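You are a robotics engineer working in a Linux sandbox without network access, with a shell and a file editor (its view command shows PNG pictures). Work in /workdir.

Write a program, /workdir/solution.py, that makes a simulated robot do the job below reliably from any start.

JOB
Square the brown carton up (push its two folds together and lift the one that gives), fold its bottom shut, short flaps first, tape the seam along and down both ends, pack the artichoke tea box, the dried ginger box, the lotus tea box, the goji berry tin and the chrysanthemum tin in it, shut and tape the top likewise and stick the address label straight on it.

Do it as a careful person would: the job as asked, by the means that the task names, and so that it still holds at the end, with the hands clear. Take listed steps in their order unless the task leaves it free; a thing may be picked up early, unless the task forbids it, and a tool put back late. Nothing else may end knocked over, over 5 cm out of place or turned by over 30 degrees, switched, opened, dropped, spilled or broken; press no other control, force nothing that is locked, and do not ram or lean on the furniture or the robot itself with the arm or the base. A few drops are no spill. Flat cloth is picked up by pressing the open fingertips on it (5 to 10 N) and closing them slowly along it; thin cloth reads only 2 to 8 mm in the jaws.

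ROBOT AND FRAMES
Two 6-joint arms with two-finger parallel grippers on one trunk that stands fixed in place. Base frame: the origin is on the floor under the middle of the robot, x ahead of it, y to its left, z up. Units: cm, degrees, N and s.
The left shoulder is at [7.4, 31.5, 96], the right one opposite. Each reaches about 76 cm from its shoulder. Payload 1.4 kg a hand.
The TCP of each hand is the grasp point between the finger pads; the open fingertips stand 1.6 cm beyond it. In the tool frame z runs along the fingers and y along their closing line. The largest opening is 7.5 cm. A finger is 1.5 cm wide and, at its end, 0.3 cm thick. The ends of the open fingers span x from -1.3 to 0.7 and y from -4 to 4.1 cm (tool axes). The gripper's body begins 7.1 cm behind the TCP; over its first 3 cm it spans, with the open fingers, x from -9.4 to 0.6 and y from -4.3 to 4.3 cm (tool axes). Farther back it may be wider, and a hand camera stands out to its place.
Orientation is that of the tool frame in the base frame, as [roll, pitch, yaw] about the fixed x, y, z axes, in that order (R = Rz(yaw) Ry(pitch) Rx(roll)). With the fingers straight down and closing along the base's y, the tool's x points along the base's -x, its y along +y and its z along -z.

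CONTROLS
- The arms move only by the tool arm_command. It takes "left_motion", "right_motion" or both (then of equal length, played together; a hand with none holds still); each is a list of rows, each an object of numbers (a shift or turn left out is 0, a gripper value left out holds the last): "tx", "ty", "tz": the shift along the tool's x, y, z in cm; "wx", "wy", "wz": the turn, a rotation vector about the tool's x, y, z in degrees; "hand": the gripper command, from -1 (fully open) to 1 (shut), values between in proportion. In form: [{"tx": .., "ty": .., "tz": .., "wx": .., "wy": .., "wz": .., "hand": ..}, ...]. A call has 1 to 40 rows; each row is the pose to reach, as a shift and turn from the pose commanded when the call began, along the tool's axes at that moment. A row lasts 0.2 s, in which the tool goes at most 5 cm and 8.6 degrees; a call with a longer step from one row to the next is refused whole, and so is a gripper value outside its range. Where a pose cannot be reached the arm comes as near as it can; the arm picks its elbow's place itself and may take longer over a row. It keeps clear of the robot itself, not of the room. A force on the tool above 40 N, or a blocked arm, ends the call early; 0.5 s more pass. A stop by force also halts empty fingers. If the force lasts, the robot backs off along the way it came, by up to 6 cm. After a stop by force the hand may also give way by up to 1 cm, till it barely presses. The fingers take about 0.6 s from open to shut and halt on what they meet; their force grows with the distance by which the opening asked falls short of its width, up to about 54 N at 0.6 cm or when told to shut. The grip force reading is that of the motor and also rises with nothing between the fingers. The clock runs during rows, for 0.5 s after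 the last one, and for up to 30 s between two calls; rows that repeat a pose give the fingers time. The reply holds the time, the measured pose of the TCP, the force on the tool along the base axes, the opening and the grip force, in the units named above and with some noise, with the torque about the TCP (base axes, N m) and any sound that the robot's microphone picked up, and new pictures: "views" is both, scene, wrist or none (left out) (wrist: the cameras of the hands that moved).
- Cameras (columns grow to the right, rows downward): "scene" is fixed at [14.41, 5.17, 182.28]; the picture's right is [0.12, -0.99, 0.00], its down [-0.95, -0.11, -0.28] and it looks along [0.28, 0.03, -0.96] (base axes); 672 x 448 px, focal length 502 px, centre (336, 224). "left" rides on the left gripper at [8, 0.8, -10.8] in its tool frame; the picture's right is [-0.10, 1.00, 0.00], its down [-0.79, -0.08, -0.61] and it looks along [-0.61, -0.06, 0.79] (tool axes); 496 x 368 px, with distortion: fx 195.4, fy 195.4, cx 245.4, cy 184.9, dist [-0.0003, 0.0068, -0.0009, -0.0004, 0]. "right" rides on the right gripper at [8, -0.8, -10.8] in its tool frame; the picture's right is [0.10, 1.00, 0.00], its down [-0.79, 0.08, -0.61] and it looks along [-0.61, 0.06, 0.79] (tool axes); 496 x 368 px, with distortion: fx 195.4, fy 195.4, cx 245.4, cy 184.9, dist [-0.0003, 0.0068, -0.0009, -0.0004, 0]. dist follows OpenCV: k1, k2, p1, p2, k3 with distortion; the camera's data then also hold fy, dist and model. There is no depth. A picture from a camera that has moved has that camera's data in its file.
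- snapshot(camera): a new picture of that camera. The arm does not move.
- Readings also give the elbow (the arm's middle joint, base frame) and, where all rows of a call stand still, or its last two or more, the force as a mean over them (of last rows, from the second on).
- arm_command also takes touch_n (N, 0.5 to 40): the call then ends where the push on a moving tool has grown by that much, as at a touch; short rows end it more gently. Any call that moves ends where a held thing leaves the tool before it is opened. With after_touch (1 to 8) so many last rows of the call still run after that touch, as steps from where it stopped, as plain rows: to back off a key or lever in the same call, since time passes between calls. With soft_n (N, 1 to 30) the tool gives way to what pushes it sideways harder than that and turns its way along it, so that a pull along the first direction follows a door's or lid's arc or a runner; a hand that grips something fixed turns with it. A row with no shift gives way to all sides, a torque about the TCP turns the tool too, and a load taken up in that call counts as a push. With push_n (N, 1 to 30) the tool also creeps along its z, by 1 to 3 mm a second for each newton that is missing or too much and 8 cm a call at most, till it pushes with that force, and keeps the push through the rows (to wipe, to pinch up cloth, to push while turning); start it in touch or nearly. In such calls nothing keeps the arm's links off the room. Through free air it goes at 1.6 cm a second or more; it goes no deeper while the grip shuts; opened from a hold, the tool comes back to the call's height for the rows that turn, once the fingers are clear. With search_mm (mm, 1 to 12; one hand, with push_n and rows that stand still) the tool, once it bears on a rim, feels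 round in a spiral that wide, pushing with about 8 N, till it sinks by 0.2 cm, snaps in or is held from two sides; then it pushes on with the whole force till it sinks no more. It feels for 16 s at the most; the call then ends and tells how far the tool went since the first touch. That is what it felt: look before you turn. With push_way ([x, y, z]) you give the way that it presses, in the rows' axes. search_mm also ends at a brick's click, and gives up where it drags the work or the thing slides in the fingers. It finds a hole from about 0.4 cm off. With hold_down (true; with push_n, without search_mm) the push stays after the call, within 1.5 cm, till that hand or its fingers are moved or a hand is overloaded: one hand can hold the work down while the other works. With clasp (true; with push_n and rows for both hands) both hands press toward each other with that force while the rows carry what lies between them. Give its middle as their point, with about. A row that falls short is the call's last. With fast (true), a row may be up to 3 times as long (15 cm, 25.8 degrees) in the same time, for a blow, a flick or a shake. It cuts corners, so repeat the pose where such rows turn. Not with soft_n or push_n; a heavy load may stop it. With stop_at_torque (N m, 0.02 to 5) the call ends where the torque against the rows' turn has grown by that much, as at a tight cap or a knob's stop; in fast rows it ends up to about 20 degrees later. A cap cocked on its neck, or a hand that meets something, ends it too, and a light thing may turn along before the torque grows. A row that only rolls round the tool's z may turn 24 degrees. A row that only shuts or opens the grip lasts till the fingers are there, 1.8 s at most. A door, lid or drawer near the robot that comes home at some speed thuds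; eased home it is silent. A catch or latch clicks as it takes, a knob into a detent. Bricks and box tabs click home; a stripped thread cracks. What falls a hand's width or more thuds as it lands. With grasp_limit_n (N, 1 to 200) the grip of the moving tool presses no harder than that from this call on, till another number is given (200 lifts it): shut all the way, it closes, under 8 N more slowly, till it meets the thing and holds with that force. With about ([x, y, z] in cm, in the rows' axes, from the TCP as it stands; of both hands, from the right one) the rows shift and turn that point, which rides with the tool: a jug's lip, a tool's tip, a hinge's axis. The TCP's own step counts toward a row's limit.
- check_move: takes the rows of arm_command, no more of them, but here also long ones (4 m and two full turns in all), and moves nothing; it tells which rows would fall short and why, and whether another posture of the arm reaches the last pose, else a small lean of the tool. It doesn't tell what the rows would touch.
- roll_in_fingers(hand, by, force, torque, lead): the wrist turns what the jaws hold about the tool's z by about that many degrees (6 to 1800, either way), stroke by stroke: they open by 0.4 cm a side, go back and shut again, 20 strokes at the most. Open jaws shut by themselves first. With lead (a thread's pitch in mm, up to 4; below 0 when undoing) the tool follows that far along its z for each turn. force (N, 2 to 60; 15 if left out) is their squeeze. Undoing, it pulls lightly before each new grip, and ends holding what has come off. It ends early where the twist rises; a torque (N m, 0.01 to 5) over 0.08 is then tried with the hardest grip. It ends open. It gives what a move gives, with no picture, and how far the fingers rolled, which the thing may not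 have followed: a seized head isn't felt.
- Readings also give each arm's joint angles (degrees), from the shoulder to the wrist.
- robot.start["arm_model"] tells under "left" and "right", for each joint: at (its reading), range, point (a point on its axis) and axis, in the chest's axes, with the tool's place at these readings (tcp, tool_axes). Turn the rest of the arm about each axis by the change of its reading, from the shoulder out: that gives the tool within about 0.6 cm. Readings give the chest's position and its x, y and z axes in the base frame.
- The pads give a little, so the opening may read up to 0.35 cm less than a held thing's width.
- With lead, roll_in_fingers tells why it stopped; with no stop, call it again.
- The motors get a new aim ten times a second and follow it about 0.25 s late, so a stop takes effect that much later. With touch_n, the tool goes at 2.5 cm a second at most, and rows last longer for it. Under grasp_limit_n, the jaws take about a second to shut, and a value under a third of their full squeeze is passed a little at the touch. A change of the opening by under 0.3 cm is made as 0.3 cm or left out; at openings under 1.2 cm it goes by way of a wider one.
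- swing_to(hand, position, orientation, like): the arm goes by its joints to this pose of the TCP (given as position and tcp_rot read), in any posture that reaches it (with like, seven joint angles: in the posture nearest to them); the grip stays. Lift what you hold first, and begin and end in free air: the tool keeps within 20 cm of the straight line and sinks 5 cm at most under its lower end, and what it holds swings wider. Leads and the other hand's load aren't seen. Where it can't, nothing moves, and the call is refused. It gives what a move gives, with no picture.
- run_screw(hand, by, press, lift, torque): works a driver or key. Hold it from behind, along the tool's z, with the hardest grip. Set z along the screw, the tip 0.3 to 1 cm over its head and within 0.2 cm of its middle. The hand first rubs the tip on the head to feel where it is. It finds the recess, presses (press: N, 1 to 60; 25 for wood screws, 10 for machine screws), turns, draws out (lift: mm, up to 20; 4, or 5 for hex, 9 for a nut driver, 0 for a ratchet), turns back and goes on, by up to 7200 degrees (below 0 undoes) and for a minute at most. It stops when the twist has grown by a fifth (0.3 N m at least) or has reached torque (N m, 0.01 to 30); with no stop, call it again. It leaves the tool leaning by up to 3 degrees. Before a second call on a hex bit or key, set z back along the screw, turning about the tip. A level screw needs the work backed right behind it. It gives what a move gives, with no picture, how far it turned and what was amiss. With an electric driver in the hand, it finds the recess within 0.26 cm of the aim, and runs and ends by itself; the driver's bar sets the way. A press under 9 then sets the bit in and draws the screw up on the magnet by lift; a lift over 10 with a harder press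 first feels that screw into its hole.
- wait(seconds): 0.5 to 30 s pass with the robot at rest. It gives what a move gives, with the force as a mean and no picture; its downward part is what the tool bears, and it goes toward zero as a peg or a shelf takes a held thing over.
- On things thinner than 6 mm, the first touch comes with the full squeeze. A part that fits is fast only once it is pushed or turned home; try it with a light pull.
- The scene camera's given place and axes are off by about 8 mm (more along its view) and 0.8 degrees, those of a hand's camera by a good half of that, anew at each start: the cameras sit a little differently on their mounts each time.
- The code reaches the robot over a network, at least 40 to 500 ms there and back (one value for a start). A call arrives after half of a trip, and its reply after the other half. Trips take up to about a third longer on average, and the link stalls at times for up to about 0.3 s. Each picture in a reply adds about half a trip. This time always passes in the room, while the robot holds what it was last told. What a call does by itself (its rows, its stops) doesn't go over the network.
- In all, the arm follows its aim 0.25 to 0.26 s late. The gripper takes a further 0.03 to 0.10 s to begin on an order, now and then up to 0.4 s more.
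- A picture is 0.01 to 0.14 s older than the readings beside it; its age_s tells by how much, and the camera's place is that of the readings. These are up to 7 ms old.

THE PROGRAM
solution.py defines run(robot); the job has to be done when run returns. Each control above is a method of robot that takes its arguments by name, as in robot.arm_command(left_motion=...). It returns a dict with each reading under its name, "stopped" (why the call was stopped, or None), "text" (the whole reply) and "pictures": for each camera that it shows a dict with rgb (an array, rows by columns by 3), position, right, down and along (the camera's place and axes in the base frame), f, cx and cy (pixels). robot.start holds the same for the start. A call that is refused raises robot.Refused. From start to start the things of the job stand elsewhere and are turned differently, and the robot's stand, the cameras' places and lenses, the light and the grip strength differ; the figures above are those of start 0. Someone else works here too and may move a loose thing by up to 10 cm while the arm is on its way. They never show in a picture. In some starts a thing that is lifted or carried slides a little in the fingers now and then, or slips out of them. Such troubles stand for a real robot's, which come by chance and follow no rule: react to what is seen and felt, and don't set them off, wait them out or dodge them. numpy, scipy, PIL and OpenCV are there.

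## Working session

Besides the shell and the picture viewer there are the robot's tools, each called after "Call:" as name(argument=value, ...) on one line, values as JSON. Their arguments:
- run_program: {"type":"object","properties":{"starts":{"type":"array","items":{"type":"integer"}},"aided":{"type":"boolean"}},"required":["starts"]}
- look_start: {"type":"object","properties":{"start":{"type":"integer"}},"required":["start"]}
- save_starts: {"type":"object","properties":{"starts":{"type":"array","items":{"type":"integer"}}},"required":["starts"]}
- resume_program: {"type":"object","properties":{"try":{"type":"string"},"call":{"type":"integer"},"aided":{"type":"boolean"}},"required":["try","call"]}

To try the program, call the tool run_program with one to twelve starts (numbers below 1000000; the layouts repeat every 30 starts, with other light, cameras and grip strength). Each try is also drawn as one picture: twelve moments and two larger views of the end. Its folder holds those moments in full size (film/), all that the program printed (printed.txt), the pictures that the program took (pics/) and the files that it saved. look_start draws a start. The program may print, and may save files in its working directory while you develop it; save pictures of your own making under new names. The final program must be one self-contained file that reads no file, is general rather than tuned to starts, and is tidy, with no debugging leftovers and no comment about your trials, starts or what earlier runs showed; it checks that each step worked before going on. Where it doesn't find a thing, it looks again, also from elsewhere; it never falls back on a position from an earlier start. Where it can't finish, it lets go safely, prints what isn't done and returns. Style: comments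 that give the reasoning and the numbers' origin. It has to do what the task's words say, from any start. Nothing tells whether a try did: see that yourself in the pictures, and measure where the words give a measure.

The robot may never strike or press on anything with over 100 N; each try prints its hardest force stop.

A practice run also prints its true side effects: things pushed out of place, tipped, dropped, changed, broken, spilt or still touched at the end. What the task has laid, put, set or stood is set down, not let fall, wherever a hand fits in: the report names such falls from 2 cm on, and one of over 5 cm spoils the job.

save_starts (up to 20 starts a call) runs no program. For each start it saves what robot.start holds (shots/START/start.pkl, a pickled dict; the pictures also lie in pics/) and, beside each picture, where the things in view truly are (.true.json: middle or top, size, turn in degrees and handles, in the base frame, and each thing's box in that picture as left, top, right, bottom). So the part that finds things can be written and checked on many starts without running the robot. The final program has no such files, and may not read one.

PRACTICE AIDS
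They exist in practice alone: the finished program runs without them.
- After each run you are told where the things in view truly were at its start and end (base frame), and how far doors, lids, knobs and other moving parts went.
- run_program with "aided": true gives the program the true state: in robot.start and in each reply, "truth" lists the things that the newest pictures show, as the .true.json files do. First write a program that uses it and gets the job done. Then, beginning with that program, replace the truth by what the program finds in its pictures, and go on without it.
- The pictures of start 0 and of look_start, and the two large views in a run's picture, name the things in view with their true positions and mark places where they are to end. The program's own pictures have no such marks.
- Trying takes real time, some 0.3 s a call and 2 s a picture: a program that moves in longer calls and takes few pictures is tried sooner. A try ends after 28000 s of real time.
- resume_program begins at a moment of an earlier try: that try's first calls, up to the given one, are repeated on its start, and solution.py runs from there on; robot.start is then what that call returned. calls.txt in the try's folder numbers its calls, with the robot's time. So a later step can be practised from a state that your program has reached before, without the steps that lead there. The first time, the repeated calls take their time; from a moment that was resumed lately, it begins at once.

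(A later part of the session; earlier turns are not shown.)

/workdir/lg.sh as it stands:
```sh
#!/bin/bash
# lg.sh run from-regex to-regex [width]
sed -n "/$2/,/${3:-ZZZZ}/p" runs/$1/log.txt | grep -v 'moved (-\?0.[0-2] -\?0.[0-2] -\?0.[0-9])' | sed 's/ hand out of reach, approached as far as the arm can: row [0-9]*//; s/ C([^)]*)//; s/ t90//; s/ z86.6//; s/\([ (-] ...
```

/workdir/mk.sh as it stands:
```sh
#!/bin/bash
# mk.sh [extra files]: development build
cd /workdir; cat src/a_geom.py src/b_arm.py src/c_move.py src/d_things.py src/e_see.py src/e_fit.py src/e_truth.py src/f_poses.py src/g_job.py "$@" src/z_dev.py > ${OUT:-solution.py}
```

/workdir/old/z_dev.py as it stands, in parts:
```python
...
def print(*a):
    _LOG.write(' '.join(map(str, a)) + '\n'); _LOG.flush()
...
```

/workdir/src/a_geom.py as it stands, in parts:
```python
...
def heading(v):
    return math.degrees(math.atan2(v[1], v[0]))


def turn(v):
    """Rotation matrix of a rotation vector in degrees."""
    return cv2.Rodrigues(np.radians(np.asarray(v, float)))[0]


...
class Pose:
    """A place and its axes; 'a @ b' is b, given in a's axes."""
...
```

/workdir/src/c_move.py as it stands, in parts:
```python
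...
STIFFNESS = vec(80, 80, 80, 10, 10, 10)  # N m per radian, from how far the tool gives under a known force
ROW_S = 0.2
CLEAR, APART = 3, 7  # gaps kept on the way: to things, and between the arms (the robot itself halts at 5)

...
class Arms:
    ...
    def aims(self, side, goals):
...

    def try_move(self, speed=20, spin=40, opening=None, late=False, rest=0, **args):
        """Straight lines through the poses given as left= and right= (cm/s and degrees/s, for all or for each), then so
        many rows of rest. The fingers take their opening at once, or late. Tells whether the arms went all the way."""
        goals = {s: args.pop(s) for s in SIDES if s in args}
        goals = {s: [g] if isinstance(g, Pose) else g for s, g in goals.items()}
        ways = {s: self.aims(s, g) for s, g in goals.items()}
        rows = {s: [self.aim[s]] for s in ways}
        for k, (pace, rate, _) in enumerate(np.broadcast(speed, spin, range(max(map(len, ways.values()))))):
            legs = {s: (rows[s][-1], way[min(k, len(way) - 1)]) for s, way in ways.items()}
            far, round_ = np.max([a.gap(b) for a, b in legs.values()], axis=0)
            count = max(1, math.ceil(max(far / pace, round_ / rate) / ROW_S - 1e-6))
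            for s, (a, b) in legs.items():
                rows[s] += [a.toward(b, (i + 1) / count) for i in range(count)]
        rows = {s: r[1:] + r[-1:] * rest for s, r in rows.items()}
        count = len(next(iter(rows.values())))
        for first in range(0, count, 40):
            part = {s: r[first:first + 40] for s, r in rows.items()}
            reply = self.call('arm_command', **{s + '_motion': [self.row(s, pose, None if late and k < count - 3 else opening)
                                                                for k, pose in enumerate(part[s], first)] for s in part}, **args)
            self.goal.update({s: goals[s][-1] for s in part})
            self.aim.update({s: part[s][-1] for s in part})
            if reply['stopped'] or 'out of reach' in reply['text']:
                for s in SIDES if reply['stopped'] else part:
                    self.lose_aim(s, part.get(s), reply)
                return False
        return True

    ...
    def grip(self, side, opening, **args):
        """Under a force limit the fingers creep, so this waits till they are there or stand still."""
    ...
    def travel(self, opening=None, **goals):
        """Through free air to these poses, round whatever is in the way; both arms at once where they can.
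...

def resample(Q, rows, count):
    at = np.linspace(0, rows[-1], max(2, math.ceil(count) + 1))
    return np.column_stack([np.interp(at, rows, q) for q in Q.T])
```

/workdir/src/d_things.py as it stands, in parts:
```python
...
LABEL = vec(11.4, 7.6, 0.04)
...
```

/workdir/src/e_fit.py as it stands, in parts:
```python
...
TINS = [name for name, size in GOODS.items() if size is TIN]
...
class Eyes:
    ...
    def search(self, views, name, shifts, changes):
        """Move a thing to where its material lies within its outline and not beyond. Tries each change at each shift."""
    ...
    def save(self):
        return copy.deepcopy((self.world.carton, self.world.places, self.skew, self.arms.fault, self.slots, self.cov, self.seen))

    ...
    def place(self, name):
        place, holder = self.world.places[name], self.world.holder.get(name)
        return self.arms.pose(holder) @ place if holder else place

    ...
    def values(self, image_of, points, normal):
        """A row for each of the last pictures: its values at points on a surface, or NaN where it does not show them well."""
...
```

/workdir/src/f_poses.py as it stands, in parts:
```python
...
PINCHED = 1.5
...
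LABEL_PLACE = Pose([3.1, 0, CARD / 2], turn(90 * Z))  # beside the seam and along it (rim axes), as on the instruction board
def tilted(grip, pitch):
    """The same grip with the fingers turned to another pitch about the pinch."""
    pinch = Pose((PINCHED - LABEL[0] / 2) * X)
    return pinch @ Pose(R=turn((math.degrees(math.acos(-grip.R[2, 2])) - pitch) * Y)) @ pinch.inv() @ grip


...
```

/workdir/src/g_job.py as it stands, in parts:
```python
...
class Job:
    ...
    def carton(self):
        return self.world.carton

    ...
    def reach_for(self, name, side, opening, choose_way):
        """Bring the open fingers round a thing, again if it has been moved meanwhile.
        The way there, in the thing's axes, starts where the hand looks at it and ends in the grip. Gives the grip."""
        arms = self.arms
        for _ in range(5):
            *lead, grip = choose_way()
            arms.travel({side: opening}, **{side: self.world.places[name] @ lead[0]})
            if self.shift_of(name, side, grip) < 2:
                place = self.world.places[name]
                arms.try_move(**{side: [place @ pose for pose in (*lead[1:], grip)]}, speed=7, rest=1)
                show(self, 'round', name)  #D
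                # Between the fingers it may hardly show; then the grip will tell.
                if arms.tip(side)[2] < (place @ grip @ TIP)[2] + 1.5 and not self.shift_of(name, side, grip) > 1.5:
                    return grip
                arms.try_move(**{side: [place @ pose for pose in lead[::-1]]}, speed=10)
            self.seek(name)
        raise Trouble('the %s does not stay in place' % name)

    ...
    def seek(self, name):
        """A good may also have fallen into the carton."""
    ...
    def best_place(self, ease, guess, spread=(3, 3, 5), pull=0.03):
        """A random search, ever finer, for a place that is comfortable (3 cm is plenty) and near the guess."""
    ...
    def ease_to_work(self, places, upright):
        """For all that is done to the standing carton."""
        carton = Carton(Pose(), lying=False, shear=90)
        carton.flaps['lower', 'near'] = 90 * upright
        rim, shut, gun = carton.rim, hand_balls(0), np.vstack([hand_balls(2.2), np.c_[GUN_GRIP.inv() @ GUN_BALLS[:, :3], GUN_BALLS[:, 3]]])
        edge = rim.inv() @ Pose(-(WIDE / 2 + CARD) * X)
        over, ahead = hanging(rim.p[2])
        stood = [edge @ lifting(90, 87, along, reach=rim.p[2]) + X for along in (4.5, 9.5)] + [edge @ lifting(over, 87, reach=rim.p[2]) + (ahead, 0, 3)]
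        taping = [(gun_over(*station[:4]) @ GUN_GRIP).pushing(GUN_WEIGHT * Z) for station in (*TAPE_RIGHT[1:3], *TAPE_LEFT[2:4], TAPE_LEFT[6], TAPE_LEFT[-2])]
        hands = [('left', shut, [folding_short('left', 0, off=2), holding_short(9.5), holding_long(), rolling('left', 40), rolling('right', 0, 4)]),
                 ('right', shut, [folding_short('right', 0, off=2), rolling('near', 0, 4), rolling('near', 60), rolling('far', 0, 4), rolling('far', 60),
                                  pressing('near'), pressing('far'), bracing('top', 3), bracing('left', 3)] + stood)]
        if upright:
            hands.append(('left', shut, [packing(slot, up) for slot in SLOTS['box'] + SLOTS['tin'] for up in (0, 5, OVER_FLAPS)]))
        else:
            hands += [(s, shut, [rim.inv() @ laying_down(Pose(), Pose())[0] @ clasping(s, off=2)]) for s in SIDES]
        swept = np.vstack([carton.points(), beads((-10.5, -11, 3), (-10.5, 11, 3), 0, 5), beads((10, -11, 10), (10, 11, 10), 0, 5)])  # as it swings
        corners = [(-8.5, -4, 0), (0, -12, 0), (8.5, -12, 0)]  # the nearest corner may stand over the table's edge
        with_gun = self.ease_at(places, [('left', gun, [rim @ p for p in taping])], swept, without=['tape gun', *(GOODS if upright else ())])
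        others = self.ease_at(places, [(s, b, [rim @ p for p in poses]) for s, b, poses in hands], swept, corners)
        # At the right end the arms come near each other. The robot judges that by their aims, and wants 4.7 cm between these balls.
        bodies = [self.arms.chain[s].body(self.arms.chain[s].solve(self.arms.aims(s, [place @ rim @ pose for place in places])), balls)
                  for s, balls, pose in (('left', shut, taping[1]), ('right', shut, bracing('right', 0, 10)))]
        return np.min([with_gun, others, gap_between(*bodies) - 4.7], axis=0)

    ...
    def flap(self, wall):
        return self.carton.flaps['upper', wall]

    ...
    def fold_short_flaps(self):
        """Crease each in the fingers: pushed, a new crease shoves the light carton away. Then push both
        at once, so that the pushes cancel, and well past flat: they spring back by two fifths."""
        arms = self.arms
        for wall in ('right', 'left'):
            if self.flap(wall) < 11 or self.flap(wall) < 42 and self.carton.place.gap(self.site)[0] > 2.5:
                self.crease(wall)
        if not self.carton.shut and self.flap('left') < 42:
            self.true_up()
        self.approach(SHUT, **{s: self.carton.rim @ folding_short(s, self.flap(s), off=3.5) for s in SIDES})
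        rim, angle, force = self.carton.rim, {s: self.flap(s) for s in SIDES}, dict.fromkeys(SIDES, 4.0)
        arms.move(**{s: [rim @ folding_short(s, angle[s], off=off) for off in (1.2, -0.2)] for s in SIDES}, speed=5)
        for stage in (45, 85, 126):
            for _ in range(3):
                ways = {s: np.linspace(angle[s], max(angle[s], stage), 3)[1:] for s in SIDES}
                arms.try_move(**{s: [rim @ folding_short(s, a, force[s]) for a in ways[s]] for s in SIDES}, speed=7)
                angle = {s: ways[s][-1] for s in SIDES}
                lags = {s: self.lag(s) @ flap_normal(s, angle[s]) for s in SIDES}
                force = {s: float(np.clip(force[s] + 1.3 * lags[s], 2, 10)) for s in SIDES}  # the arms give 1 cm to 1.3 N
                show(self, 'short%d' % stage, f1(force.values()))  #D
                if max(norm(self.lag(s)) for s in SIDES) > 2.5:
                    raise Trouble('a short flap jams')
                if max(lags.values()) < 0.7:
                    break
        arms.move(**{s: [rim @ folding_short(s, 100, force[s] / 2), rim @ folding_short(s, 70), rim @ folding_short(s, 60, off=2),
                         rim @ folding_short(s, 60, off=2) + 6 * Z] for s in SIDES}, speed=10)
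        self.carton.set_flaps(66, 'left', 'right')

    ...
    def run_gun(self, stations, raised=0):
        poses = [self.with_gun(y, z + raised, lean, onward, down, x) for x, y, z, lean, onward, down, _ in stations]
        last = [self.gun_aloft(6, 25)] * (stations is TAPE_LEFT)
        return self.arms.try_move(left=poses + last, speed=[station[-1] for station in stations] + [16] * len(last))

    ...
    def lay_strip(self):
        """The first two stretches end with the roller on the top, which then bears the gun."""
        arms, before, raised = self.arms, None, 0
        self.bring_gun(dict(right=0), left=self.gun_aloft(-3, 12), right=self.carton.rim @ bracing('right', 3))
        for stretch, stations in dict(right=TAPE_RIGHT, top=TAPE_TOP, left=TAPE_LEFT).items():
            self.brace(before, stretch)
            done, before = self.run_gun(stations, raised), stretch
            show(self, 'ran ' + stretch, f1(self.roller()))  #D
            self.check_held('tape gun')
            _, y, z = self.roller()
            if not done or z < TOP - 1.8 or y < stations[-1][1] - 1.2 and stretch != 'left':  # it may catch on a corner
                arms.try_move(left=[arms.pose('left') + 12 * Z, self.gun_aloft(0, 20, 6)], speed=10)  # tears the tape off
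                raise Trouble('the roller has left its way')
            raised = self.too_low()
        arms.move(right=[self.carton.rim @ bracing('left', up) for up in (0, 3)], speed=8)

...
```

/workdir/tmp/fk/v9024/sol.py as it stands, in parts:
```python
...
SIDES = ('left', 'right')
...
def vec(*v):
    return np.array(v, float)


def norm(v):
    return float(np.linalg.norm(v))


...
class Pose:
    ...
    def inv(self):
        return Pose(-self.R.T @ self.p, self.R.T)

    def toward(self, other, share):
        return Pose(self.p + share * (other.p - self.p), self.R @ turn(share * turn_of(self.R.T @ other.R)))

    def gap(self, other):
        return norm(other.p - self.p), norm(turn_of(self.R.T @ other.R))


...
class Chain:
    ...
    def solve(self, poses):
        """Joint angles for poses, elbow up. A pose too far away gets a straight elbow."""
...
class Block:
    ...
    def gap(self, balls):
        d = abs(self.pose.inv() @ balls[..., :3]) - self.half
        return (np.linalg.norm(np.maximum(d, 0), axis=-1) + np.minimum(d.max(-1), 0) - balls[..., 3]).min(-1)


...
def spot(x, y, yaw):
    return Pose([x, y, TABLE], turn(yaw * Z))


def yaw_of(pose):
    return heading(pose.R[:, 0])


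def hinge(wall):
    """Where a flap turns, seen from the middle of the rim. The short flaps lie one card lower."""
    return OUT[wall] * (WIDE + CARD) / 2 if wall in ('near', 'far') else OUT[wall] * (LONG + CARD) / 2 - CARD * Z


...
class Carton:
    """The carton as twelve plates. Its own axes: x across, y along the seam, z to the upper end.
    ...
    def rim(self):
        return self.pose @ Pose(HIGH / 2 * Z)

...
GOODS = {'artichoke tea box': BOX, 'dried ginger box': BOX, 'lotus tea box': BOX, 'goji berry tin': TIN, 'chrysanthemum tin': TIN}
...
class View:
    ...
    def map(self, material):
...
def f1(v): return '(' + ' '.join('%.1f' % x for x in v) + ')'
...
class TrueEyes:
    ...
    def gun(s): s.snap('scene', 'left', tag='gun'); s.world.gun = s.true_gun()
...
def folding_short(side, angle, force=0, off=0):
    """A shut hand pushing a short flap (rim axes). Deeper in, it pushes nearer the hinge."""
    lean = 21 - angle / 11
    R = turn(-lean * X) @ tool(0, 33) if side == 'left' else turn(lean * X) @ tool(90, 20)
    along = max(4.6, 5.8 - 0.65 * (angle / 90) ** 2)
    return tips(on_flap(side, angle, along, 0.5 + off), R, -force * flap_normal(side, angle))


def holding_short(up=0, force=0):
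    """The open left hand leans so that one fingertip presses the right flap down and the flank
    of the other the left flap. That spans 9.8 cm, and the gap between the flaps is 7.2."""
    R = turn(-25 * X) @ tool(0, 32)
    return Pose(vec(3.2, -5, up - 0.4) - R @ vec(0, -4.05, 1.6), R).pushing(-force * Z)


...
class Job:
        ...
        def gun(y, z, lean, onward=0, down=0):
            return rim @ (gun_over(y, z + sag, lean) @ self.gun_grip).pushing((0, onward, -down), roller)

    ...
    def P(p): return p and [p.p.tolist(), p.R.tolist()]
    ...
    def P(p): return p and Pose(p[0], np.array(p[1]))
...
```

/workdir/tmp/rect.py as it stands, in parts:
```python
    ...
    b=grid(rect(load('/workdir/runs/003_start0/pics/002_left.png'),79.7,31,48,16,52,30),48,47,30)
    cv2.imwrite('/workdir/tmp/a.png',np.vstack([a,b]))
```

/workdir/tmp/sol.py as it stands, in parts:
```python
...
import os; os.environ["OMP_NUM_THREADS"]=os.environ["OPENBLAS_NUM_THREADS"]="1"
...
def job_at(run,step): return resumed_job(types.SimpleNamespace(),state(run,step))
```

```bash
cd /workdir; cat > tmp/q2.py <<'E'
import sys,re,json,glob
for r in sorted(f for g in sys.argv[1:] for f in glob.glob('/workdir/runs/'+g)):
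    L=open(r+'/log.txt').read(); o=[]
    for k in (2,6):
        m=re.search(r'== %d .*?(?=== %d )'%(k,k+1),L,re.S)
        if m: o+=[' '.join(x) for x in re.findall(r'place (\(.*?\)) ease (\S+)',m[0])[:1]]
    R={}; E={}
    for l in open(r+'/dat.jsonl'):
        d=json.loads(l)
        if 'r' in d and 'clock' in d['r']: R[d['n']]=d['r']['clock']; E[d['n']]=d['r']['left_joint angles'][3]
    t=[round(R[int(n)]-R[int(n)-1],1) for n in re.findall(r'(\d+) ran right',L)]
    el=[min(E[k] for k in range(int(n)-9,int(n)+1) if k in E) for n in re.findall(r'(\d+) short45',L)]
    print(r[-12:],o,t,el, len(re.findall("can't take|at its end",L)))
E
python3 tmp/q2.py '05[59]_*' 2>&1 | tail -30
```

```text
055_start123 ['(42.9 0.7 -30.5) 1.7', '(39.8 3.2 -30.4) 1.5'] [1.7, 1.7, 1.7, 1.7, 1.7, 1.5] [73.0, 100.9] 0
055_start133 ['(41.3 2.2 -28.4) 1.4', '(38.2 8.0 -25.9) 1.8'] [1.5, 1.7] [77.0, 110.3] 0
055_start134 ['(43.7 -0.2 -42.1) 1.9', '(42.9 3.6 -33.5) 2.4'] [1.2, 1.4] [22.0, 86.6] 2
055_start137 ['(42.3 0.0 -31.5) 1.4', '(38.7 -0.7 -31.7) 0.7'] [2.1, 2.0] [75.1, 97.2] 0
055_start141 ['(41.8 1.4 -27.3) 1.7', '(38.4 7.3 -25.5) 1.9'] [1.4, 1.6] [80.5, 110.2] 0
055_start142 ['(43.2 0.6 -37.8) 1.8', '(40.4 8.0 -28.8) 2.9'] [1.2, 1.2] [52.7, 100.7] 0
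055_start143 ['(42.7 1.1 -31.4) 1.7', '(40.2 1.5 -31.7) 1.8'] [1.6, 1.7] [74.4, 97.5] 0
055_start144 ['(43.2 0.6 -37.8) 1.8', '(41.8 0.4 -35.3) 2.0'] [1.8, 2.0] [63.6, 87.4] 0
055_start146 ['(43.2 0.6 -37.8) 1.8', '(41.7 0.9 -34.0) 2.1'] [1.1, 1.6] [54.7, 88.5] 0
055_start147 ['(43.2 0.6 -37.8) 1.8', '(42.2 0.1 -35.8) 1.9'] [1.3, 1.7] [47.8, 85.3] 0
055_start148 ['(43.8 -0.2 -40.6) 1.9', '(42.1 -0.4 -36.2) 2.0'] [1.4, 1.5] [38.3, 84.6] 0
055_start389 ['(43.7 0.2 -38.2) 1.8', '(43.4 1.4 -32.2) 1.9'] [1.5, 1.7] [50.2, 86.4] 0
059_start151 ['(42.8 1.3 -31.6) 1.8', '(40.6 6.8 -29.0) 2.4'] [1.9, 1.4] [74.3, 99.6] 0
059_start152 ['(42.6 1.1 -29.8) 1.7', '(39.0 3.3 -28.6) 1.7'] [1.5, 9.3, 9.3, 9.3, 1.7] [76.6, 104.8] 0
059_start154 ['(42.1 1.2 -28.4) 1.6', '(40.4 3.0 -25.0) 1.3'] [1.7, 1.7] [82.1, 102.6] 0
059_start155 ['(42.8 0.9 -30.8) 1.7', '(39.9 7.9 -27.6) 2.4'] [1.6, 1.8] [75.2, 103.4] 0
059_start156 ['(42.1 1.2 -28.4) 1.7', '(39.6 2.5 -23.4) 0.8'] [1.7, 1.6] [73.9, 99.5] 0
059_start157 ['(40.7 2.1 -27.7) 1.2', '(37.4 2.3 -26.8) 1.0'] [1.4, 1.7] [84.2, 104.0] 0
059_start158 ['(43.2 0.6 -37.8) 1.8', '(43.1 2.9 -32.2) 2.3'] [1.4, 1.6] [55.0, 88.0] 0
059_start159 ['(43.5 0.2 -40.9) 1.9', '(43.0 0.8 -34.5) 1.9'] [1.4] [20.5] 19
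059_start160 ['(43.7 -0.4 -43.5) 1.9', '(43.2 5.0 -32.1) 2.6'] [1.2, 1.4] [17.4, 88.8] 15
059_start161 ['(43.7 -0.2 -42.1) 1.9', '(42.3 5.8 -32.7) 3.0'] [1.6, 1.7] [27.8, 91.0] 0
059_start162 ['(43.2 0.6 -37.8) 1.8', '(42.9 1.9 -34.2) 1.8'] [1.5, 1.4] [59.2, 84.4] 0
059_start173 ['(42.7 1.1 -31.4) 1.7', '(40.3 1.7 -32.5) 1.6'] [1.4, 1.4] [64.1, 97.2] 0
```

```bash
cd /workdir; python3 - <<'E'
p='src/g_job.py'; s=open(p).read()
s=s.replace("[folding_short('left', 0, off=2), holding_short(9.5)","[folding_short('left', 0, off=5), holding_short(9.5)")
s=s.replace("""            if self.flap(wall) < 11 or self.flap(wall) < 42 and self.carton.place.gap(self.site)[0] > 2.5:""",
"""            if self.flap(wall) < 11 or self.flap(wall) < 42 and norm(self.carton.place @ hinge(wall) - self.site @ hinge(wall)) > 1.5:""")
s=s.replace("""        return self.arms.try_move(left=poses + last, speed=[station[-1] for station in stations] + [16] * len(last))""",
"""        return self.arms.try_move(left=poses + last, speed=[station[-1] for station in stations] + [16] * len(last), one_call=not last)""")
s=s.replace('''        """The first two stretches end with the roller on the top, which then bears the gun."""''',
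'''        """The first two stretches are one call each and end with the roller on the top, which then bears the gun (see aloft)."""''')
s=s.replace("""            arms.travel({side: opening}, **{side: self.world.places[name] @ lead[0]})
            if self.shift_of""","""            try:
                arms.travel({side: opening}, **{side: self.world.places[name] @ lead[0]})
            except Trouble:  # perhaps it is not there at all
                self.seek(name)
                raise
            if self.shift_of""")
open(p,'w').write(s)
p='src/c_move.py'; s=open(p).read()
old=s[s.index("    def try_move("):s.index("        for first in range(0, count, 40):")]
new='''    def try_move(self, speed=20, spin=40, opening=None, late=False, rest=0, one_call=False, **args):
        """Straight lines through the poses given as left= and right= (cm/s and degrees/s, for all or for each; faster if it has to be
        one call), then so many rows of rest. The fingers take their opening at once, or late. Tells whether the arms went all the way."""
        goals = {s: args.pop(s) for s in SIDES if s in args}
        goals = {s: [g] if isinstance(g, Pose) else g for s, g in goals.items()}
        ways = {s: [self.aim[s], *self.aims(s, g)] for s, g in goals.items()}
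        for haste in np.arange(1, 1.5, 0.04):
            rows = {s: r + r[-1:] * rest for s, r in rows_along(ways, haste * np.array(speed), spin).items()}
            count = max(map(len, rows.values()))
            if count <= CALL_ROWS or not one_call:
                break
'''
s=s.replace(old,new)
s=s.replace("for first in range(0, count, 40):","for first in range(0, count, CALL_ROWS):").replace("r[first:first + 40]","r[first:first + CALL_ROWS]")
s=s.replace("ROW_S = 0.2\n","ROW_S, CALL_ROWS = 0.2, 40\n")
s=s.replace('''def resample(Q, rows, count):''','''def rows_along(ways, speed, spin):
    """The arms pass their poses together; one that has fewer waits at its last."""
    rows = {s: [] for s in ways}
    for k, (pace, rate, _) in enumerate(np.broadcast(speed, spin, range(max(map(len, ways.values())) - 1))):
        legs = {s: (way[min(k, len(way) - 1)], way[min(k + 1, len(way) - 1)]) for s, way in ways.items()}
        far, round_ = np.max([a.gap(b) for a, b in legs.values()], axis=0)
        count = max(1, math.ceil(max(far / pace, round_ / rate) / ROW_S - 1e-6))
        for s, (a, b) in legs.items():
            rows[s] += [a.toward(b, (i + 1) / count) for i in range(count)]
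    return rows


def resample(Q, rows, count):''')
open(p,'w').write(s)
E
cat > tmp/q1.py <<'E'
exec(open('/workdir/tmp/sol.py').read())
for run in sys.argv[1:]:
    j=job_at(run,2); p,e=j.best_place(lambda places: j.ease_to_work(places, False), spot(42, 1, -37), (2, 2, 4))
    c=Carton(p,lying=False,shear=90)
    print(run,f1([*p.p[:2],yaw_of(p)]),round(e,1),j.arms.chain['left'].solve([c.rim@folding_short('left',17,off=3.5)])[0,2].round(), j.arms.fault['left'].round(1))
E
python3 tmp/q1.py 055_start134 055_start148 059_start159 059_start160 059_start161 059_start162 059_start157 055_start389
```

```text
055_start134 (43.4 0.5 -36.5) 1.8 62.0 [ 1.2 -0.  -0.9  0.1  0.4  0.9]
055_start148 (43.9 -0.2 -36.8) 1.8 58.0 [ 3.3 -0.6 -0.3 -2.7  3.7 -1. ]
059_start159 (44.1 -0.5 -38.9) 1.8 52.0 [-0.1 -0.  -1.  -0.2 -0.1  1.8]
059_start160 (43.4 0.5 -36.5) 1.8 62.0 [ 0.9  0.7 -1.8  2.2  0.5 -1.4]
059_start161 (43.4 0.5 -36.5) 1.8 62.0 [ 0.7  0.2 -1.   1.3  0.6  3.1]
059_start162 (42.9 1.2 -35.2) 1.8 66.0 [-0.7  0.6 -1.2  0.5 -1.8 -3.4]
059_start157 (40.9 1.8 -25.9) 1.4 87.0 [-1.2  0.4 -0.4  3.2 -1.4 -0.7]
055_start389 (43.6 0.4 -36.4) 1.8 61.0 [-1.3  0.8 -1.2  2.  -0.8  1.5]
```

```bash
cd /workdir; cat > tmp/q3.py <<'E'
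import sys,re,json,glob
for r in sorted(f for g in sys.argv[1:] for f in glob.glob('/workdir/runs/'+g)):
    L=open(r+'/log.txt').read(); m=re.search(r'== 14 .*',L,re.S)
    if not m: continue
    L=m[0]; o=[]
    see=re.findall(r'see addres.*? D\((\S+) (\S+) \S+ (\S+)\)',L)
    for tag in ('over','down','held','free','smoothed'):
        x=re.findall(r'\d+ %s .*?D\(\S+ \S+ (\S+)\) t\S+ \((\S+) (\S+) (\S+)\) y(\S+) t(\S+)'%tag,L)
        if x: d,a,b,c,y,t=x[-1]; o.append('%s %4.1f'%(tag[0],(float(y)+180)%180-90-float(d)) )
    print(r[-12:],'seeD',[s[2] for s in see],'grasp',re.findall(r'grasp label (\d+)',L),'|',*o,'| D',d,re.findall(r'label off (\S+) crooked (\S+)',L))
E
python3 tmp/q3.py '05[59]_*'; sed -n 174,206p src/f_poses.py;  ./lg.sh 059_start151 "== 14" | cut -c1-200
```

```text
055_start133 seeD ['0.7', '0.9', '0.9'] grasp ['3'] | o  3.6 d  3.6 h  3.6 f  0.6 s  0.6 | D 0.4 [('0.4', '0.9')]
055_start134 seeD ['1.7', '1.7', '1.0'] grasp ['0'] | o  0.3 d  0.3 h  1.3 f  0.3 s  0.3 | D 1.7 [('0.4', '0.4')]
055_start137 seeD ['-1.2', '-1.1', '-1.6'] grasp ['3'] | o  3.6 d  2.6 h  2.6 f -0.4 s -0.4 | D -0.6 [('0.3', '0.5')]
055_start141 seeD ['-0.1', '-0.1', '0.0'] grasp ['13'] | o  4.1 d  1.1 h  1.1 f -0.9 s -0.9 | D 1.9 [('0.9', '0.9')]
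055_start142 seeD ['0.4', '0.5', '-0.0'] grasp ['3'] | o  3.9 d  3.9 h  3.9 f  0.9 s  0.9 | D 0.1 [('0.0', '1.3')]
055_start143 seeD ['1.1', '1.3', '5.1', '4.8', '5.1', '4.8', '4.8'] grasp ['1'] | o  2.9 d  3.9 h  3.9 f  3.9 s  4.2 | D 0.8 [('0.0', '0.0'), ('0.0', '0.0'), ('0.0', '0.0'), ('0.0', '0.0'), ('0.0', '0.0')]
055_start144 seeD ['0.5', '0.6', '0.5'] grasp ['1'] | o  2.0 d  2.0 h  1.0 f  1.0 s  1.0 | D 1.0 [('0.1', '1.3')]
055_start146 seeD ['-0.2', '-0.2', '-0.7'] grasp ['0'] | o -0.4 d -0.4 h -0.4 f -0.4 s -0.4 | D -0.6 [('0.3', '0.4')]
055_start147 seeD ['1.7', '1.7', '1.2'] grasp ['0'] | o -0.1 d -0.1 h -0.1 f -0.1 s -0.1 | D 1.1 [('0.2', '0.4')]
055_start148 seeD ['3.4', '3.6', '3.7'] grasp ['0'] | o -0.3 d  0.7 h  0.7 f  0.7 s  0.7 | D 3.3 [('0.1', '1.0')]
055_start389 seeD ['-0.9', '-0.8', '-0.6'] grasp ['0'] | o -1.3 d -0.3 h -0.3 f -0.3 s -0.3 | D -0.7 [('0.3', '0.0')]
059_start151 seeD ['0.8', '0.7', '1.1'] grasp ['13'] | o -0.9 d  0.1 h  0.1 f -2.9 s -2.9 | D 0.9 [('1.0', '3.3')]
059_start152 seeD ['-2.6', '-2.5', '-2.8'] grasp ['1'] | o  1.7 d  1.7 h  1.7 f  1.7 s  1.7 | D -2.7 [('0.1', '2.2')]
059_start154 seeD ['0.4', '0.5', '1.5'] grasp ['8'] | o  2.7 d  3.7 h  2.7 f  0.7 s  0.7 | D 1.3 [('0.5', '0.7')]
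059_start155 seeD ['-1.5', '-1.4', '-2.0'] grasp ['0'] | o -0.5 d -1.5 h -1.5 f -1.5 s -1.5 | D -1.5 [('0.3', '0.1')]
059_start156 seeD ['-1.1', '-1.2', '-1.0'] grasp ['3'] | o  3.9 d  4.9 h  3.9 f  0.9 s  0.9 | D -0.9 [('0.4', '0.6')]
059_start157 seeD ['0.7', '0.7', '-0.6'] grasp ['7'] | o -3.5 d -4.5 h -4.5 f -4.5 s -4.5 | D 0.5 [('0.2', '3.8')]
059_start158 seeD ['0.4', '0.4', '0.6'] grasp ['0'] | o  0.1 d  1.1 h  1.1 f  1.1 s  1.1 | D -0.1 [('0.2', '0.9')]
059_start160 seeD ['0.5', '0.5', '0.9'] grasp ['0'] | o -0.8 d  0.2 h  1.2 f  1.2 s  1.2 | D -0.2 [('0.3', '0.1')]
059_start161 seeD ['1.1', '1.2', '0.9'] grasp ['0'] | o  1.1 d  1.1 h  1.1 f  0.1 s  0.1 | D 0.9 [('0.1', '0.5')]
059_start162 seeD ['0.3', '0.5', '-0.2'] grasp ['0'] | o  0.1 d  0.1 h  0.1 f  0.1 s  0.1 | D -0.1 [('0.2', '0.4')]
059_start173 seeD ['0.7', '0.8', '1.1'] grasp ['1'] | o  0.8 d  1.8 h  2.8 f  2.8 s  2.8 | D -0.8 [('0.4', '2.7')]
DRAWN = 11  # how far a thing that is out of reach is drawn nearer


def hooking(pitch, spin, nearer=0, up=0):
    """The shut fingers slant across a thing's far edge, in axes at its middle that point away from
    the robot. Pulled by that edge it is also pressed down a little, so that it does not tip."""
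    return tips((BOX[1] / 2 + 2 - nearer, 0, BOX[2] / 2 - 1 + up), tool(0, pitch, 0, spin))


# The right hand's ways to pinch the label, in the label's axes, the most level first. It overhangs the feeder's peel plate by 2.4 cm.
PINCHED = 1.5
LABEL_GRIPS = [tip_at(vec(PINCHED - LABEL[0] / 2, 0, 0.2), tool(yaw, pitch, 0, 90)) for pitch in (66, 58, 50) for yaw in (0, 12, -12, 24, -24)]
LABEL_PLACE = Pose([3.1, 0, CARD / 2], turn(90 * Z))  # beside the seam and along it (rim axes), as on the instruction board


def tilted(grip, pitch):
    """The same grip with the fingers turned to another pitch about the pinch."""
    pinch = Pose((PINCHED - LABEL[0] / 2) * X)
    return pinch @ Pose(R=turn((math.degrees(math.acos(-grip.R[2, 2])) - pitch) * Y)) @ pinch.inv() @ grip


def labelling(grip, up):
    """The hand that holds the label's near end so far over its place, while the far end lies there."""
    free = LABEL[0] - PINCHED
    return LABEL_PLACE @ (tilted(grip, 64) + (free - math.sqrt(free ** 2 - min(up, 4) ** 2), 0, 0.5 + up))


DABS = [(3, 0), (0, 0), (-4.3, 0), (-4.3, 2.4), (0, 2.4), (4.3, 2.4), (4.3, -2.4), (0, -2.4), (-4.3, -2.4)]  # from the middle outward


def smoothing(along, across, up=0, force=0):
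    """The shut left hand on the label."""
    return tips(LABEL_PLACE @ vec(along, across, 0.3 + up), tool(0, 30, -12), -force * Z)
== 14 sticking the label on: call 432, clock 827, cpu 93.3
grasp label 13 ease 1.3
436  see addres q0.91/54  (46.8 -30.2 81.5 -37.8) D(.3 .5 .0 .8)
437 round |r(-.1 -.1 .1) w3.50 D(-.2 -.2 .5) (22.2 -29.1 7.5) y-9 t0 
439  see addres q0.91/56  (46.8 -30.2 81.5 -37.7) D(.3 .5 .0 .7)
440 label |r(.4 .4 1.7) D(-.2 -.2 .5) (23.2 -28.5 9.2) y-7 t14 
441 peeled |r(-.1 -.1 -.1) D(-.2 -.2 .5) (17.5 -29.2 13.2) y-6 t50 
feeder [0.9 .8 .8 .8 .8 .7 .8 .8 .7]
447  see carton q0.66/229  (40.9 6.3 -27.9) sh89 f[90,90,90,90] D(-.3 -.1 .9) 
447 over |l(-.2 -.3 .4) |r(.7 -.3 -.3) D(-.3 -.1 .9) (4.3 .9 18.2) y90 t40 
448 down |l(-.3 -.2 .3) |r(0 .2 .8) D(-.3 -.1 .9) (2.6 1.5 11.9) y-89 t17 
449 held |l(-.1 .1 .3) |r(0 .2 .8) D(-.3 -.1 .9) (2.7 1.4 11.9) y-89 t17 
452 free |l(-.1 0 -.4) |r(-.2 -.1 -.3) w1.22 D(-.3 -.1 .9) (2.8 1.3 10.5) y88 t0 
== 15 smoothing the label: call 453, clock 867, cpu 95.5
457 smoothed |l(-.3 .2 -.5) D(-.3 -.1 .9) (2.8 1.3 10.5) y88 t0 
462  see carton q0.60/274 1/6 (40.9 6.3 -27.8) sh88 f[90,90,90,90] D(-.3 -.1 .8) 
465  see addres q0.92/46  (44.1 5.7 84.4 58.9) D(-.2 .4 .1 1.1)
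label off 1.0 crooked 3.3 True
== end: call 467, clock 905, cpu 100.2 rest .7
```

```bash
cd /workdir; ls runs | awk -F_ '{print $1}' | uniq -c | awk '$1>3{printf "%s:%s ",$2,$1}'; echo; python3 tmp/q3.py '03*' '04*' 2>&1 | cut -c1-130
```

```text
005:4 006:4 007:4 009:12 010:6 011:4 025:6 026:7 027:7 029:6 030:5 031:12 033:12 034:12 035:12 036:4 037:4 039:12 055:12 059:12 
Traceback (most recent call last):
  File "/workdir/tmp/q3.py", line 10, in <module>
    print(r[-12:],'seeD',[s[2] for s in see],'grasp',re.findall(r'grasp label (\d+)',L),'|',*o,'| D',d,re.findall(r'label off (\S+
                                                                                                     ^
NameError: name 'd' is not defined. Did you mean: 'id'?
```

```bash
cd /workdir; sed -i 's/    L=m\[0\]; o=\[\]/    L=m[0]; o=[]; d=""/' tmp/q3.py; python3 tmp/q3.py '03*' '04*' 2>&1 | sed -E "s/seeD \[[^]]*\]//" | cut -c1-110
```

```text
/034_start11  grasp ['0'] | | D  []
/034_start13  grasp ['3'] | o  3.3 d  2.3 h  2.3 | D 1.7 []
/034_start17  grasp ['3'] | o  3.8 d  2.8 h  2.8 f  0.8 | D -0.8 []
/034_start21  grasp ['13'] | o  2.0 d  1.0 h  1.0 f -1.0 | D 1.0 []
/034_start22  grasp ['3'] | | D  []
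/034_start23  grasp ['1'] | | D  []
/034_start24  grasp ['1'] | o  0.9 d  2.9 h  2.9 | D 0.1 []
s/034_start3  grasp ['1'] | o  3.3 d  3.3 h  3.3 f  3.3 s  2.8 | D 1.2 [('0.4', '2.6')]
/035_start60  grasp ['0'] | o -0.1 d -1.1 h -1.1 f -1.1 s -1.4 | D 0.4 [('0.1', '0.6')]
/035_start64  grasp ['8'] | o  2.8 d  1.8 h  1.8 f -0.2 s -0.3 | D 1.3 [('0.9', '0.5')]
/035_start65  grasp ['0'] | o -0.9 d -0.9 h -0.9 f -0.9 s -1.2 | D -0.8 [('0.1', '0.2')]
/035_start66  grasp ['3'] | o  2.9 d  2.9 h  2.9 f  0.9 s  1.2 | D -0.2 [('0.6', '1.7')]
/035_start69  grasp ['0'] | o -0.4 d -0.4 h  0.6 f -0.4 s  0.2 | D 0.8 [('0.3', '0.7')]
/035_start71  grasp ['0'] | o  0.5 d  0.5 h  0.5 f  0.5 s  0.0 | D 2.0 [('0.1', '0.1')]
/035_start73  grasp ['3'] | o  3.1 d  2.1 h  2.1 f -1.9 s -1.8 | D 0.8 [('0.3', '2.0')]
/035_start76  grasp ['0'] | o -1.9 d -0.9 h -0.9 f -0.9 s -1.2 | D 0.2 [('0.2', '0.8')]
/035_start81  grasp ['13'] | o  5.1 d  3.1 h  3.1 f -0.9 s -1.4 | D 0.4 [('0.8', '0.6')]
/035_start85  grasp ['5'] | o -2.1 d -1.1 h -1.1 f -1.1 s -0.6 | D 2.6 [('0.5', '0.6')]
039_start100  grasp ['0'] | o  0.0 d -1.0 h -1.0 f -1.0 s -1.5 | D 0.5 [('0.1', '0.4')]
039_start102  grasp ['0'] | o -0.5 d  0.5 h  0.5 f  0.5 s  0.0 | D 1.0 [('0.1', '0.0')]
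039_start104  grasp ['0'] | | D  []
039_start105  grasp ['0'] | o  0.5 d  0.5 h  0.5 f  0.5 s  0.4 | D -1.4 [('0.4', '0.2')]
039_start108  grasp ['0'] | o -1.8 d  0.2 h  0.2 f  0.2 s -0.4 | D 1.4 [('0.4', '0.0')]
039_start109  grasp ['5'] | o -1.8 d  0.2 h  0.2 f  0.2 s -0.4 | D 2.4 [('0.4', '0.1')]
039_start110  grasp ['0'] | o  0.6 d  0.6 h -0.4 f -0.4 s  0.1 | D 0.9 [('0.3', '1.3')]
/039_start91  grasp ['13'] | o  0.0 d  0.0 h  0.0 f -3.0 s -3.2 | D 1.2 [('0.2', '2.5')]
/039_start92  grasp ['1'] | o  2.9 d  2.9 h  2.9 f  2.9 s  3.1 | D -2.1 [('0.4', '2.8')]
/039_start97  grasp ['7'] | o -3.0 d -3.0 h -3.0 f -3.0 s -3.2 | D 0.2 [('0.6', '3.0')]
/039_start98  grasp ['0'] | o  0.7 d  0.7 h  0.7 f  0.7 s  1.4 | D 0.6 [('0.5', '0.8')]
```

```bash
cd /workdir; python3 - <<'E'
p='src/f_poses.py'; s=open(p).read()
s=s.replace("""    free = LABEL[0] - PINCHED
    return LABEL_PLACE @ (tilted(grip, 64)""","""    free = LABEL[0] - PINCHED
    # Pinched askew, the label hangs a quarter as much askew. From 24 degrees the finger turns it back as it draws out.
    twist = np.interp(heading(grip.R[:, 2]), (-12, 12, 24), (-3, 3, 0))
    return LABEL_PLACE @ Pose(R=turn(-twist * Z)) @ (tilted(grip, 64)""")
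open(p,'w').write(s)
from PIL import Image
import glob
fs=sorted(glob.glob('runs/059_start154/pics/*_scene.png')); gs=sorted(glob.glob('runs/059_start154/pics/*_left.png'))
im=Image.new('RGB',(1344,448)); im.paste(Image.open(fs[1]),(0,0)); im.paste(Image.open(fs[-1]),(672,0)); im.save('tmp/a.png')
E
grep -n "def heading" -A3 src/a_geom.py; ./lg.sh 059_start154 "== 6" "== 8" | cut -c1-170 | head -24
```

```text
42:def heading(v):
43-    return math.degrees(math.atan2(v[1], v[0]))
44-
45-
== 6 standing it upright: call 189, clock 321, cpu 44.1
place (40.4 3.0 -25.0) ease 1.3
193  see carton q0.73/306  (48.3 -3.9 -18.2) sh90 f[5,6,-1,-2] D(-1.0 .3 1.2) t180 
196 pinch |r(.4 .4 1.6) w0.25 D(-.1 .7 .2) t171 ftf=-18
place (38.8 .3 -26.0) ease 1.0
  clear (-15.6 0) was (-16.5 3.3)
197 hang |r(0 -.1 -.3) w0.25 D(-8.1 3.6 -5.8) t102 (-28.7 24.8 2.9) y16 t0 ftf=-9
198 down |r(-1.2 -.4 1.0) w0.25 D(-4.3 3.0 -3.8) 
203  see carton q0.75/332  (39.2 2.5 -22.2) sh90 f[-1,4,-3,0] D(-1.3 .2 .2) ftf=-5
== 7 packing: call 204, clock 346, cpu 47.4
grasp lotus tea box [0 0] ease 1.0
208  see lotus  q0.91/55  (42.0 29.7 76.8 -88.1) D(-1.6 .5 .0 -.9)
209 round |l(0 .2 .3) w7.22 D(-1.3 .2 .1) (-9.3 26.1 2.8) y23 t0 ftf=-5
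211  see lotus  q0.93/51  (42.1 29.7 76.8 -88.5) D(-1.7 .5 .0 -.5)
214 grip |l(-.1 .1 .0) w4.49 D(-1.3 .2 0) (-9.2 26.1 2.8) y24 t0 ftf=-5
219  see carton q0.70/246  (39.1 2.5 -22.3) sh91 f[0,3,-5,2] D(-1.2 .3 .3) ftf=-5
220 in |l(0 -.2 .0) w4.49 D(-1.2 .3 .3) (2.4 6.1 7.9) y-1 t12 ftf=-5
   >> 221  the left forearm leant on something, up to 4 N
221 set |l(.9 -.5 1.6) w4.49 D(-.7 .3 -.7) t89 (3.4 5.8 4.2) y-1 t14 
   >> 222  the left forearm leant on something, up to 8 N
225  see lotus  q0.60/18 0/3 (44.9 6.6 76.7 69.3) D(-1.2 .5 .2 2.7)
225 out |l(.2 .1 -.4) w5.40 D(-.5 .4 -1.8) t88 (2.5 6.0 2.9) y4 t2 
== 8 packing: call 226, clock 380, cpu 51.8
```

View /workdir/tmp/a.png

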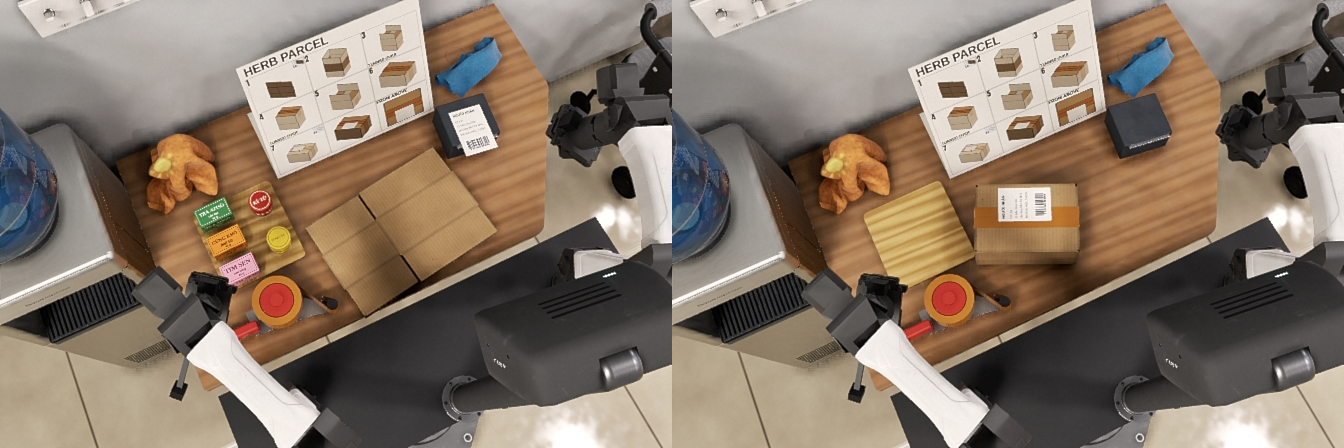

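```bash
cd /workdir; grep -h "leant\|brushed\|knock\|bump" runs/05[59]_*/log.txt | sed -E 's/ +>> [0-9]+ +//' | sort | uniq -c | sort -rn | head; grep -c "leant" runs/05[59]_*/log.txt | grep -v ":0" | tr '\n' ' '; cat > tmp/q1.py <<'E'
exec(open('/workdir/tmp/sol.py').read())
for r in sorted(glob.glob('/workdir/runs/05[59]_*')):
    run=r.split('/')[-1]; j=job_at(run,1); P=j.world.places; T=P['table'].inv()
    tins=np.array([T@P[n].p for n in TINS])[:,:2]; bx=np.array([T@P[n].p for n in GOODS if n not in TINS])[:,:2]
    try: c=job_at(run,12).carton; cs=np.array([T@(c.place@vec(x,11.3,0)) for x in (-7.8,7.8)])[:,:2]
    except Exception: cs=np.zeros((2,2))
    try: c=job_at(run,4).carton; bs=np.array([T@(c.place@vec(x,11.3,0)) for x in (-7.8,7.8)])[:,:2]
    except Exception: bs=np.zeros((2,2))
    print(run[-3:],f1(P['table'].p[:2]),'tins',f1(tins.ravel()),'boxes',f1(bx.mean(0)),'corners up',f1(cs.ravel()),'bottom',f1(bs.ravel()))
E
python3 tmp/q1.py
```

```text
      4 the left forearm leant on something, up to 5 N
      4 the left forearm leant on something, up to 4 N
      3 the left forearm leant on something, up to 9 N
      3 the left forearm leant on something, up to 8 N
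      2 the left forearm leant on something, up to 6 N
      1 the left forearm leant on something, up to 7 N
      1 stopped in row 1 (left hand): the arm was blocked (hand on something outside); the commanded pose is now the measured one the left forearm leant on something, up to 12 N
runs/055_start123/log.txt:1 runs/055_start137/log.txt:1 runs/055_start141/log.txt:2 runs/055_start143/log.txt:1 runs/055_start144/log.txt:1 runs/055_start148/log.txt:1 runs/059_start151/log.txt:1 runs/059_start152/log.txt:1 runs/059_start154/log.txt:2 runs/059_start156/log.txt:3 runs/059_start157/log.txt:2 runs/059_start158/log.txt:1 runs/059_start173/log.txt:1 123 (25.5 47.7) tins (32.9 -26.7 22.9 -26.7) boxes (27.7 -15.9) corners up (12.6 -29.7 25.7 -38.2) bottom (17.7 -32.6 31.3 -40.2)
133 (20.6 52.6) tins (32.9 -28.1 23.0 -28.1) boxes (27.9 -17.3) corners up (14.2 -30.8 28.3 -37.4) bottom (21.9 -37.1 35.1 -45.4)
134 (30.3 52.1) tins (32.8 -26.7 23.0 -26.7) boxes (27.7 -15.8) corners up (11.1 -34.2 23.8 -43.2) bottom (18.2 -38.8 30.0 -49.1)
137 (24.9 42.9) tins (32.7 -26.8 22.9 -26.9) boxes (27.7 -16.0) corners up (12.7 -30.1 25.6 -38.9) bottom (16.1 -29.6 29.8 -36.9)
141 (20.8 52.6) tins (32.8 -26.7 23.0 -26.8) boxes (27.7 -16.0) corners up (14.7 -31.1 28.1 -39.1) bottom (20.3 -36.9 34.2 -44.0)
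142 (26.0 57.5) tins (32.9 -26.8 23.0 -26.7) boxes (27.7 -15.9) corners up (11.3 -35.2 25.0 -42.5) bottom (20.0 -42.7 32.0 -52.6)
143 (26.3 47.2) tins (32.8 -27.8 22.7 -27.9) boxes (27.6 -17.0) corners up (12.5 -31.1 25.7 -39.4) bottom (16.6 -32.6 30.0 -40.5)
144 (30.1 47.7) tins (32.8 -17.4 22.9 -17.4) boxes (27.5 -6.5) corners up (11.4 -33.1 23.9 -42.4) bottom (14.7 -33.2 27.2 -42.4)
146 (30.3 47.5) tins (32.9 -26.7 23.0 -26.8) boxes (27.7 -16.0) corners up (9.6 -32.3 22.0 -41.7) bottom (16.2 -33.4 28.0 -43.6)
147 (30.4 47.5) tins (33.0 -26.8 22.9 -26.8) boxes (27.7 -16.0) corners up (10.7 -32.3 23.0 -42.0) bottom (16.3 -33.0 28.1 -43.3)
148 (31.3 47.1) tins (32.9 -26.7 22.9 -26.7) boxes (27.7 -15.9) corners up (10.1 -32.5 22.8 -41.5) bottom (16.5 -33.8 28.0 -44.3)
389 (30.6 47.8) tins (32.8 -26.7 22.8 -26.8) boxes (27.6 -15.9) corners up (10.6 -31.3 23.4 -40.3) bottom (15.8 -33.6 27.9 -43.4)
151 (25.8 52.7) tins (33.2 -27.4 23.3 -27.7) boxes (27.8 -16.8) corners up (12.7 -31.7 26.0 -39.8) bottom (17.3 -37.5 30.8 -45.4)
152 (24.0 47.6) tins (35.2 -13.5 34.5 -23.5) boxes (24.1 -17.8) corners up (13.0 -29.6 26.2 -37.8) bottom (17.4 -32.8 31.1 -40.3)
154 (22.1 47.0) tins (33.3 -27.6 23.4 -28.0) boxes (27.9 -17.0) corners up (14.8 -30.6 28.8 -37.3) bottom (19.4 -31.8 33.3 -38.8)
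155 (24.9 53.1) tins (32.7 -26.7 22.9 -26.7) boxes (27.7 -15.9) corners up (11.7 -30.6 25.3 -38.2) bottom (16.9 -38.6 30.6 -46.1)
156 (19.9 57.6) tins (32.9 -26.8 22.8 -26.7) boxes (27.7 -15.9) corners up (16.8 -41.3 30.7 -48.5) bottom (22.2 -42.1 35.5 -50.2)
157 (20.0 47.9) tins (32.9 -26.7 22.9 -26.7) boxes (27.6 -15.9) corners up (15.7 -31.0 29.2 -38.8) bottom (19.6 -31.6 33.7 -38.2)
158 (30.9 52.4) tins (32.8 -26.7 22.9 -26.7) boxes (27.7 -15.9) corners up (10.7 -35.1 23.9 -43.4) bottom (15.3 -37.6 27.4 -47.5)
159 (30.4 47.7) tins (33.0 -26.7 22.8 -26.6) boxes (21.8 -19.3) corners up (0.0 0.0 0.0 0.0) bottom (17.5 -33.9 28.3 -45.2)
160 (30.6 52.5) tins (32.9 -26.7 22.9 -26.8) boxes (27.7 -15.9) corners up (11.0 -32.9 24.1 -41.3) bottom (17.4 -38.7 28.4 -49.8)
161 (30.0 57.6) tins (32.8 -26.8 22.9 -26.8) boxes (27.7 -15.9) corners up (9.9 -38.1 23.0 -46.5) bottom (18.3 -44.1 29.3 -55.1)
162 (31.0 47.2) tins (32.8 -26.9 22.9 -26.8) boxes (27.7 -16.0) corners up (10.5 -31.2 23.0 -40.5) bottom (13.5 -31.9 26.0 -41.2)
173 (26.4 46.7) tins (32.8 -27.7 22.7 -27.7) boxes (27.6 -16.9) corners up (13.4 -28.9 26.2 -37.9) bottom (18.5 -31.8 31.3 -40.7)
```

```bash
cd /workdir; for r in runs/05[59]_*; do awk -v r=${r#runs/} '/^==/{s=$2} /leant/{l=$0; getline n; print r, "step", s, substr(l,length(l)-9), "|", substr(n,1,110)}' $r/log.txt; done
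```

```text
055_start123 step 7  up to 6 N | 242  see lotus  q0.88/37  (45.2 6.8 76.7 61.3) D(0.5 0.2 0.0 1.7)
055_start137 step 7  up to 7 N | 233  see lotus  q0.86/24 2/3 (44.0 1.8 76.7 59.2) D(0.8 -0.8 0.0 0.8)
055_start141 step 7  up to 5 N | 258 set |l(0.8 -0.2 1.0) w4.69 D(0.1 0.4 -2.0) t90 (4.0 6.0 3.5) y-6 t14 
055_start141 step 7  up to 9 N | 262  see lotus  q0.79/25 1/3 (43.3 11.4 76.7 62.8) D(-0.6 -0.1 0.0 2.2)
055_start143 step 7  up to 6 N | 271  see lotus  q0.79/19 0/3 (45.3 5.2 76.7 58.9) D(-0.5 0.5 0.0 3.1)
055_start144 step 7  up to 8 N | 215  see lotus  q0.71/23 0/3 (47.6 3.7 76.7 56.2) D(0.4 0.5 0.0 1.8)
055_start148 step 7  up to 5 N | 287 set |l(0.4 -0.2 0.6) w4.50 D(-1.0 1.4 3.3) t90 (2.5 7.1 3.2) y3 t13 ftf=-6
059_start151 step 7  up to 9 N | 235  see lotus  q0.78/20 2/3 (45.8 10.6 76.7 62.8) D(-0.1 0.3 0.0 2.2)
059_start152 step 7  up to 4 N | 215  see dried  q0.60/20 0/3 (44.5 6.7 76.7 59.4) D(1.1 -1.1 0.0 1.6)
059_start154 step 7  up to 4 N | 221 set |l(0.9 -0.5 1.6) w4.49 D(-0.7 0.3 -0.7) t89 (3.4 5.8 4.2) y-1 t14 
059_start154 step 7  up to 8 N | 225  see lotus  q0.60/18 0/3 (44.9 6.6 76.7 69.3) D(-1.2 0.5 0.2 2.7)
059_start156 step 7  up to 4 N | 268 set |l(1.0 -0.5 1.6) w4.57 D(1.0 1.1 -3.9) t90 (5.1 5.9 4.2) y-3 t15 ftf=-5
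059_start156 step 7  up to 9 N |    >> 270  the left forearm leant on something, up to 5 N
059_start157 step 7  up to 4 N | 254 set |l(0.6 -0.2 1.2) w4.50 D(1.0 0.7 -2.2) t90 (5.1 6.3 3.7) y-0 t13 
059_start157 step 7  up to 8 N | 258  see lotus  q0.81/19 0/3 (42.7 6.4 76.7 63.5) D(1.1 -0.1 0.0 1.5)
059_start158 step 7  up to 5 N | 276  see lotus  q0.79/24 0/3 (48.5 6.4 76.7 59.5) D(0.4 0.2 0.0 0.5)
059_start173 step 7 up to 12 N | 271  see lotus  q0.83/19 1/3 (46.3 5.8 76.7 59.4) D(-0.8 0.4 0.0 2.6)
```

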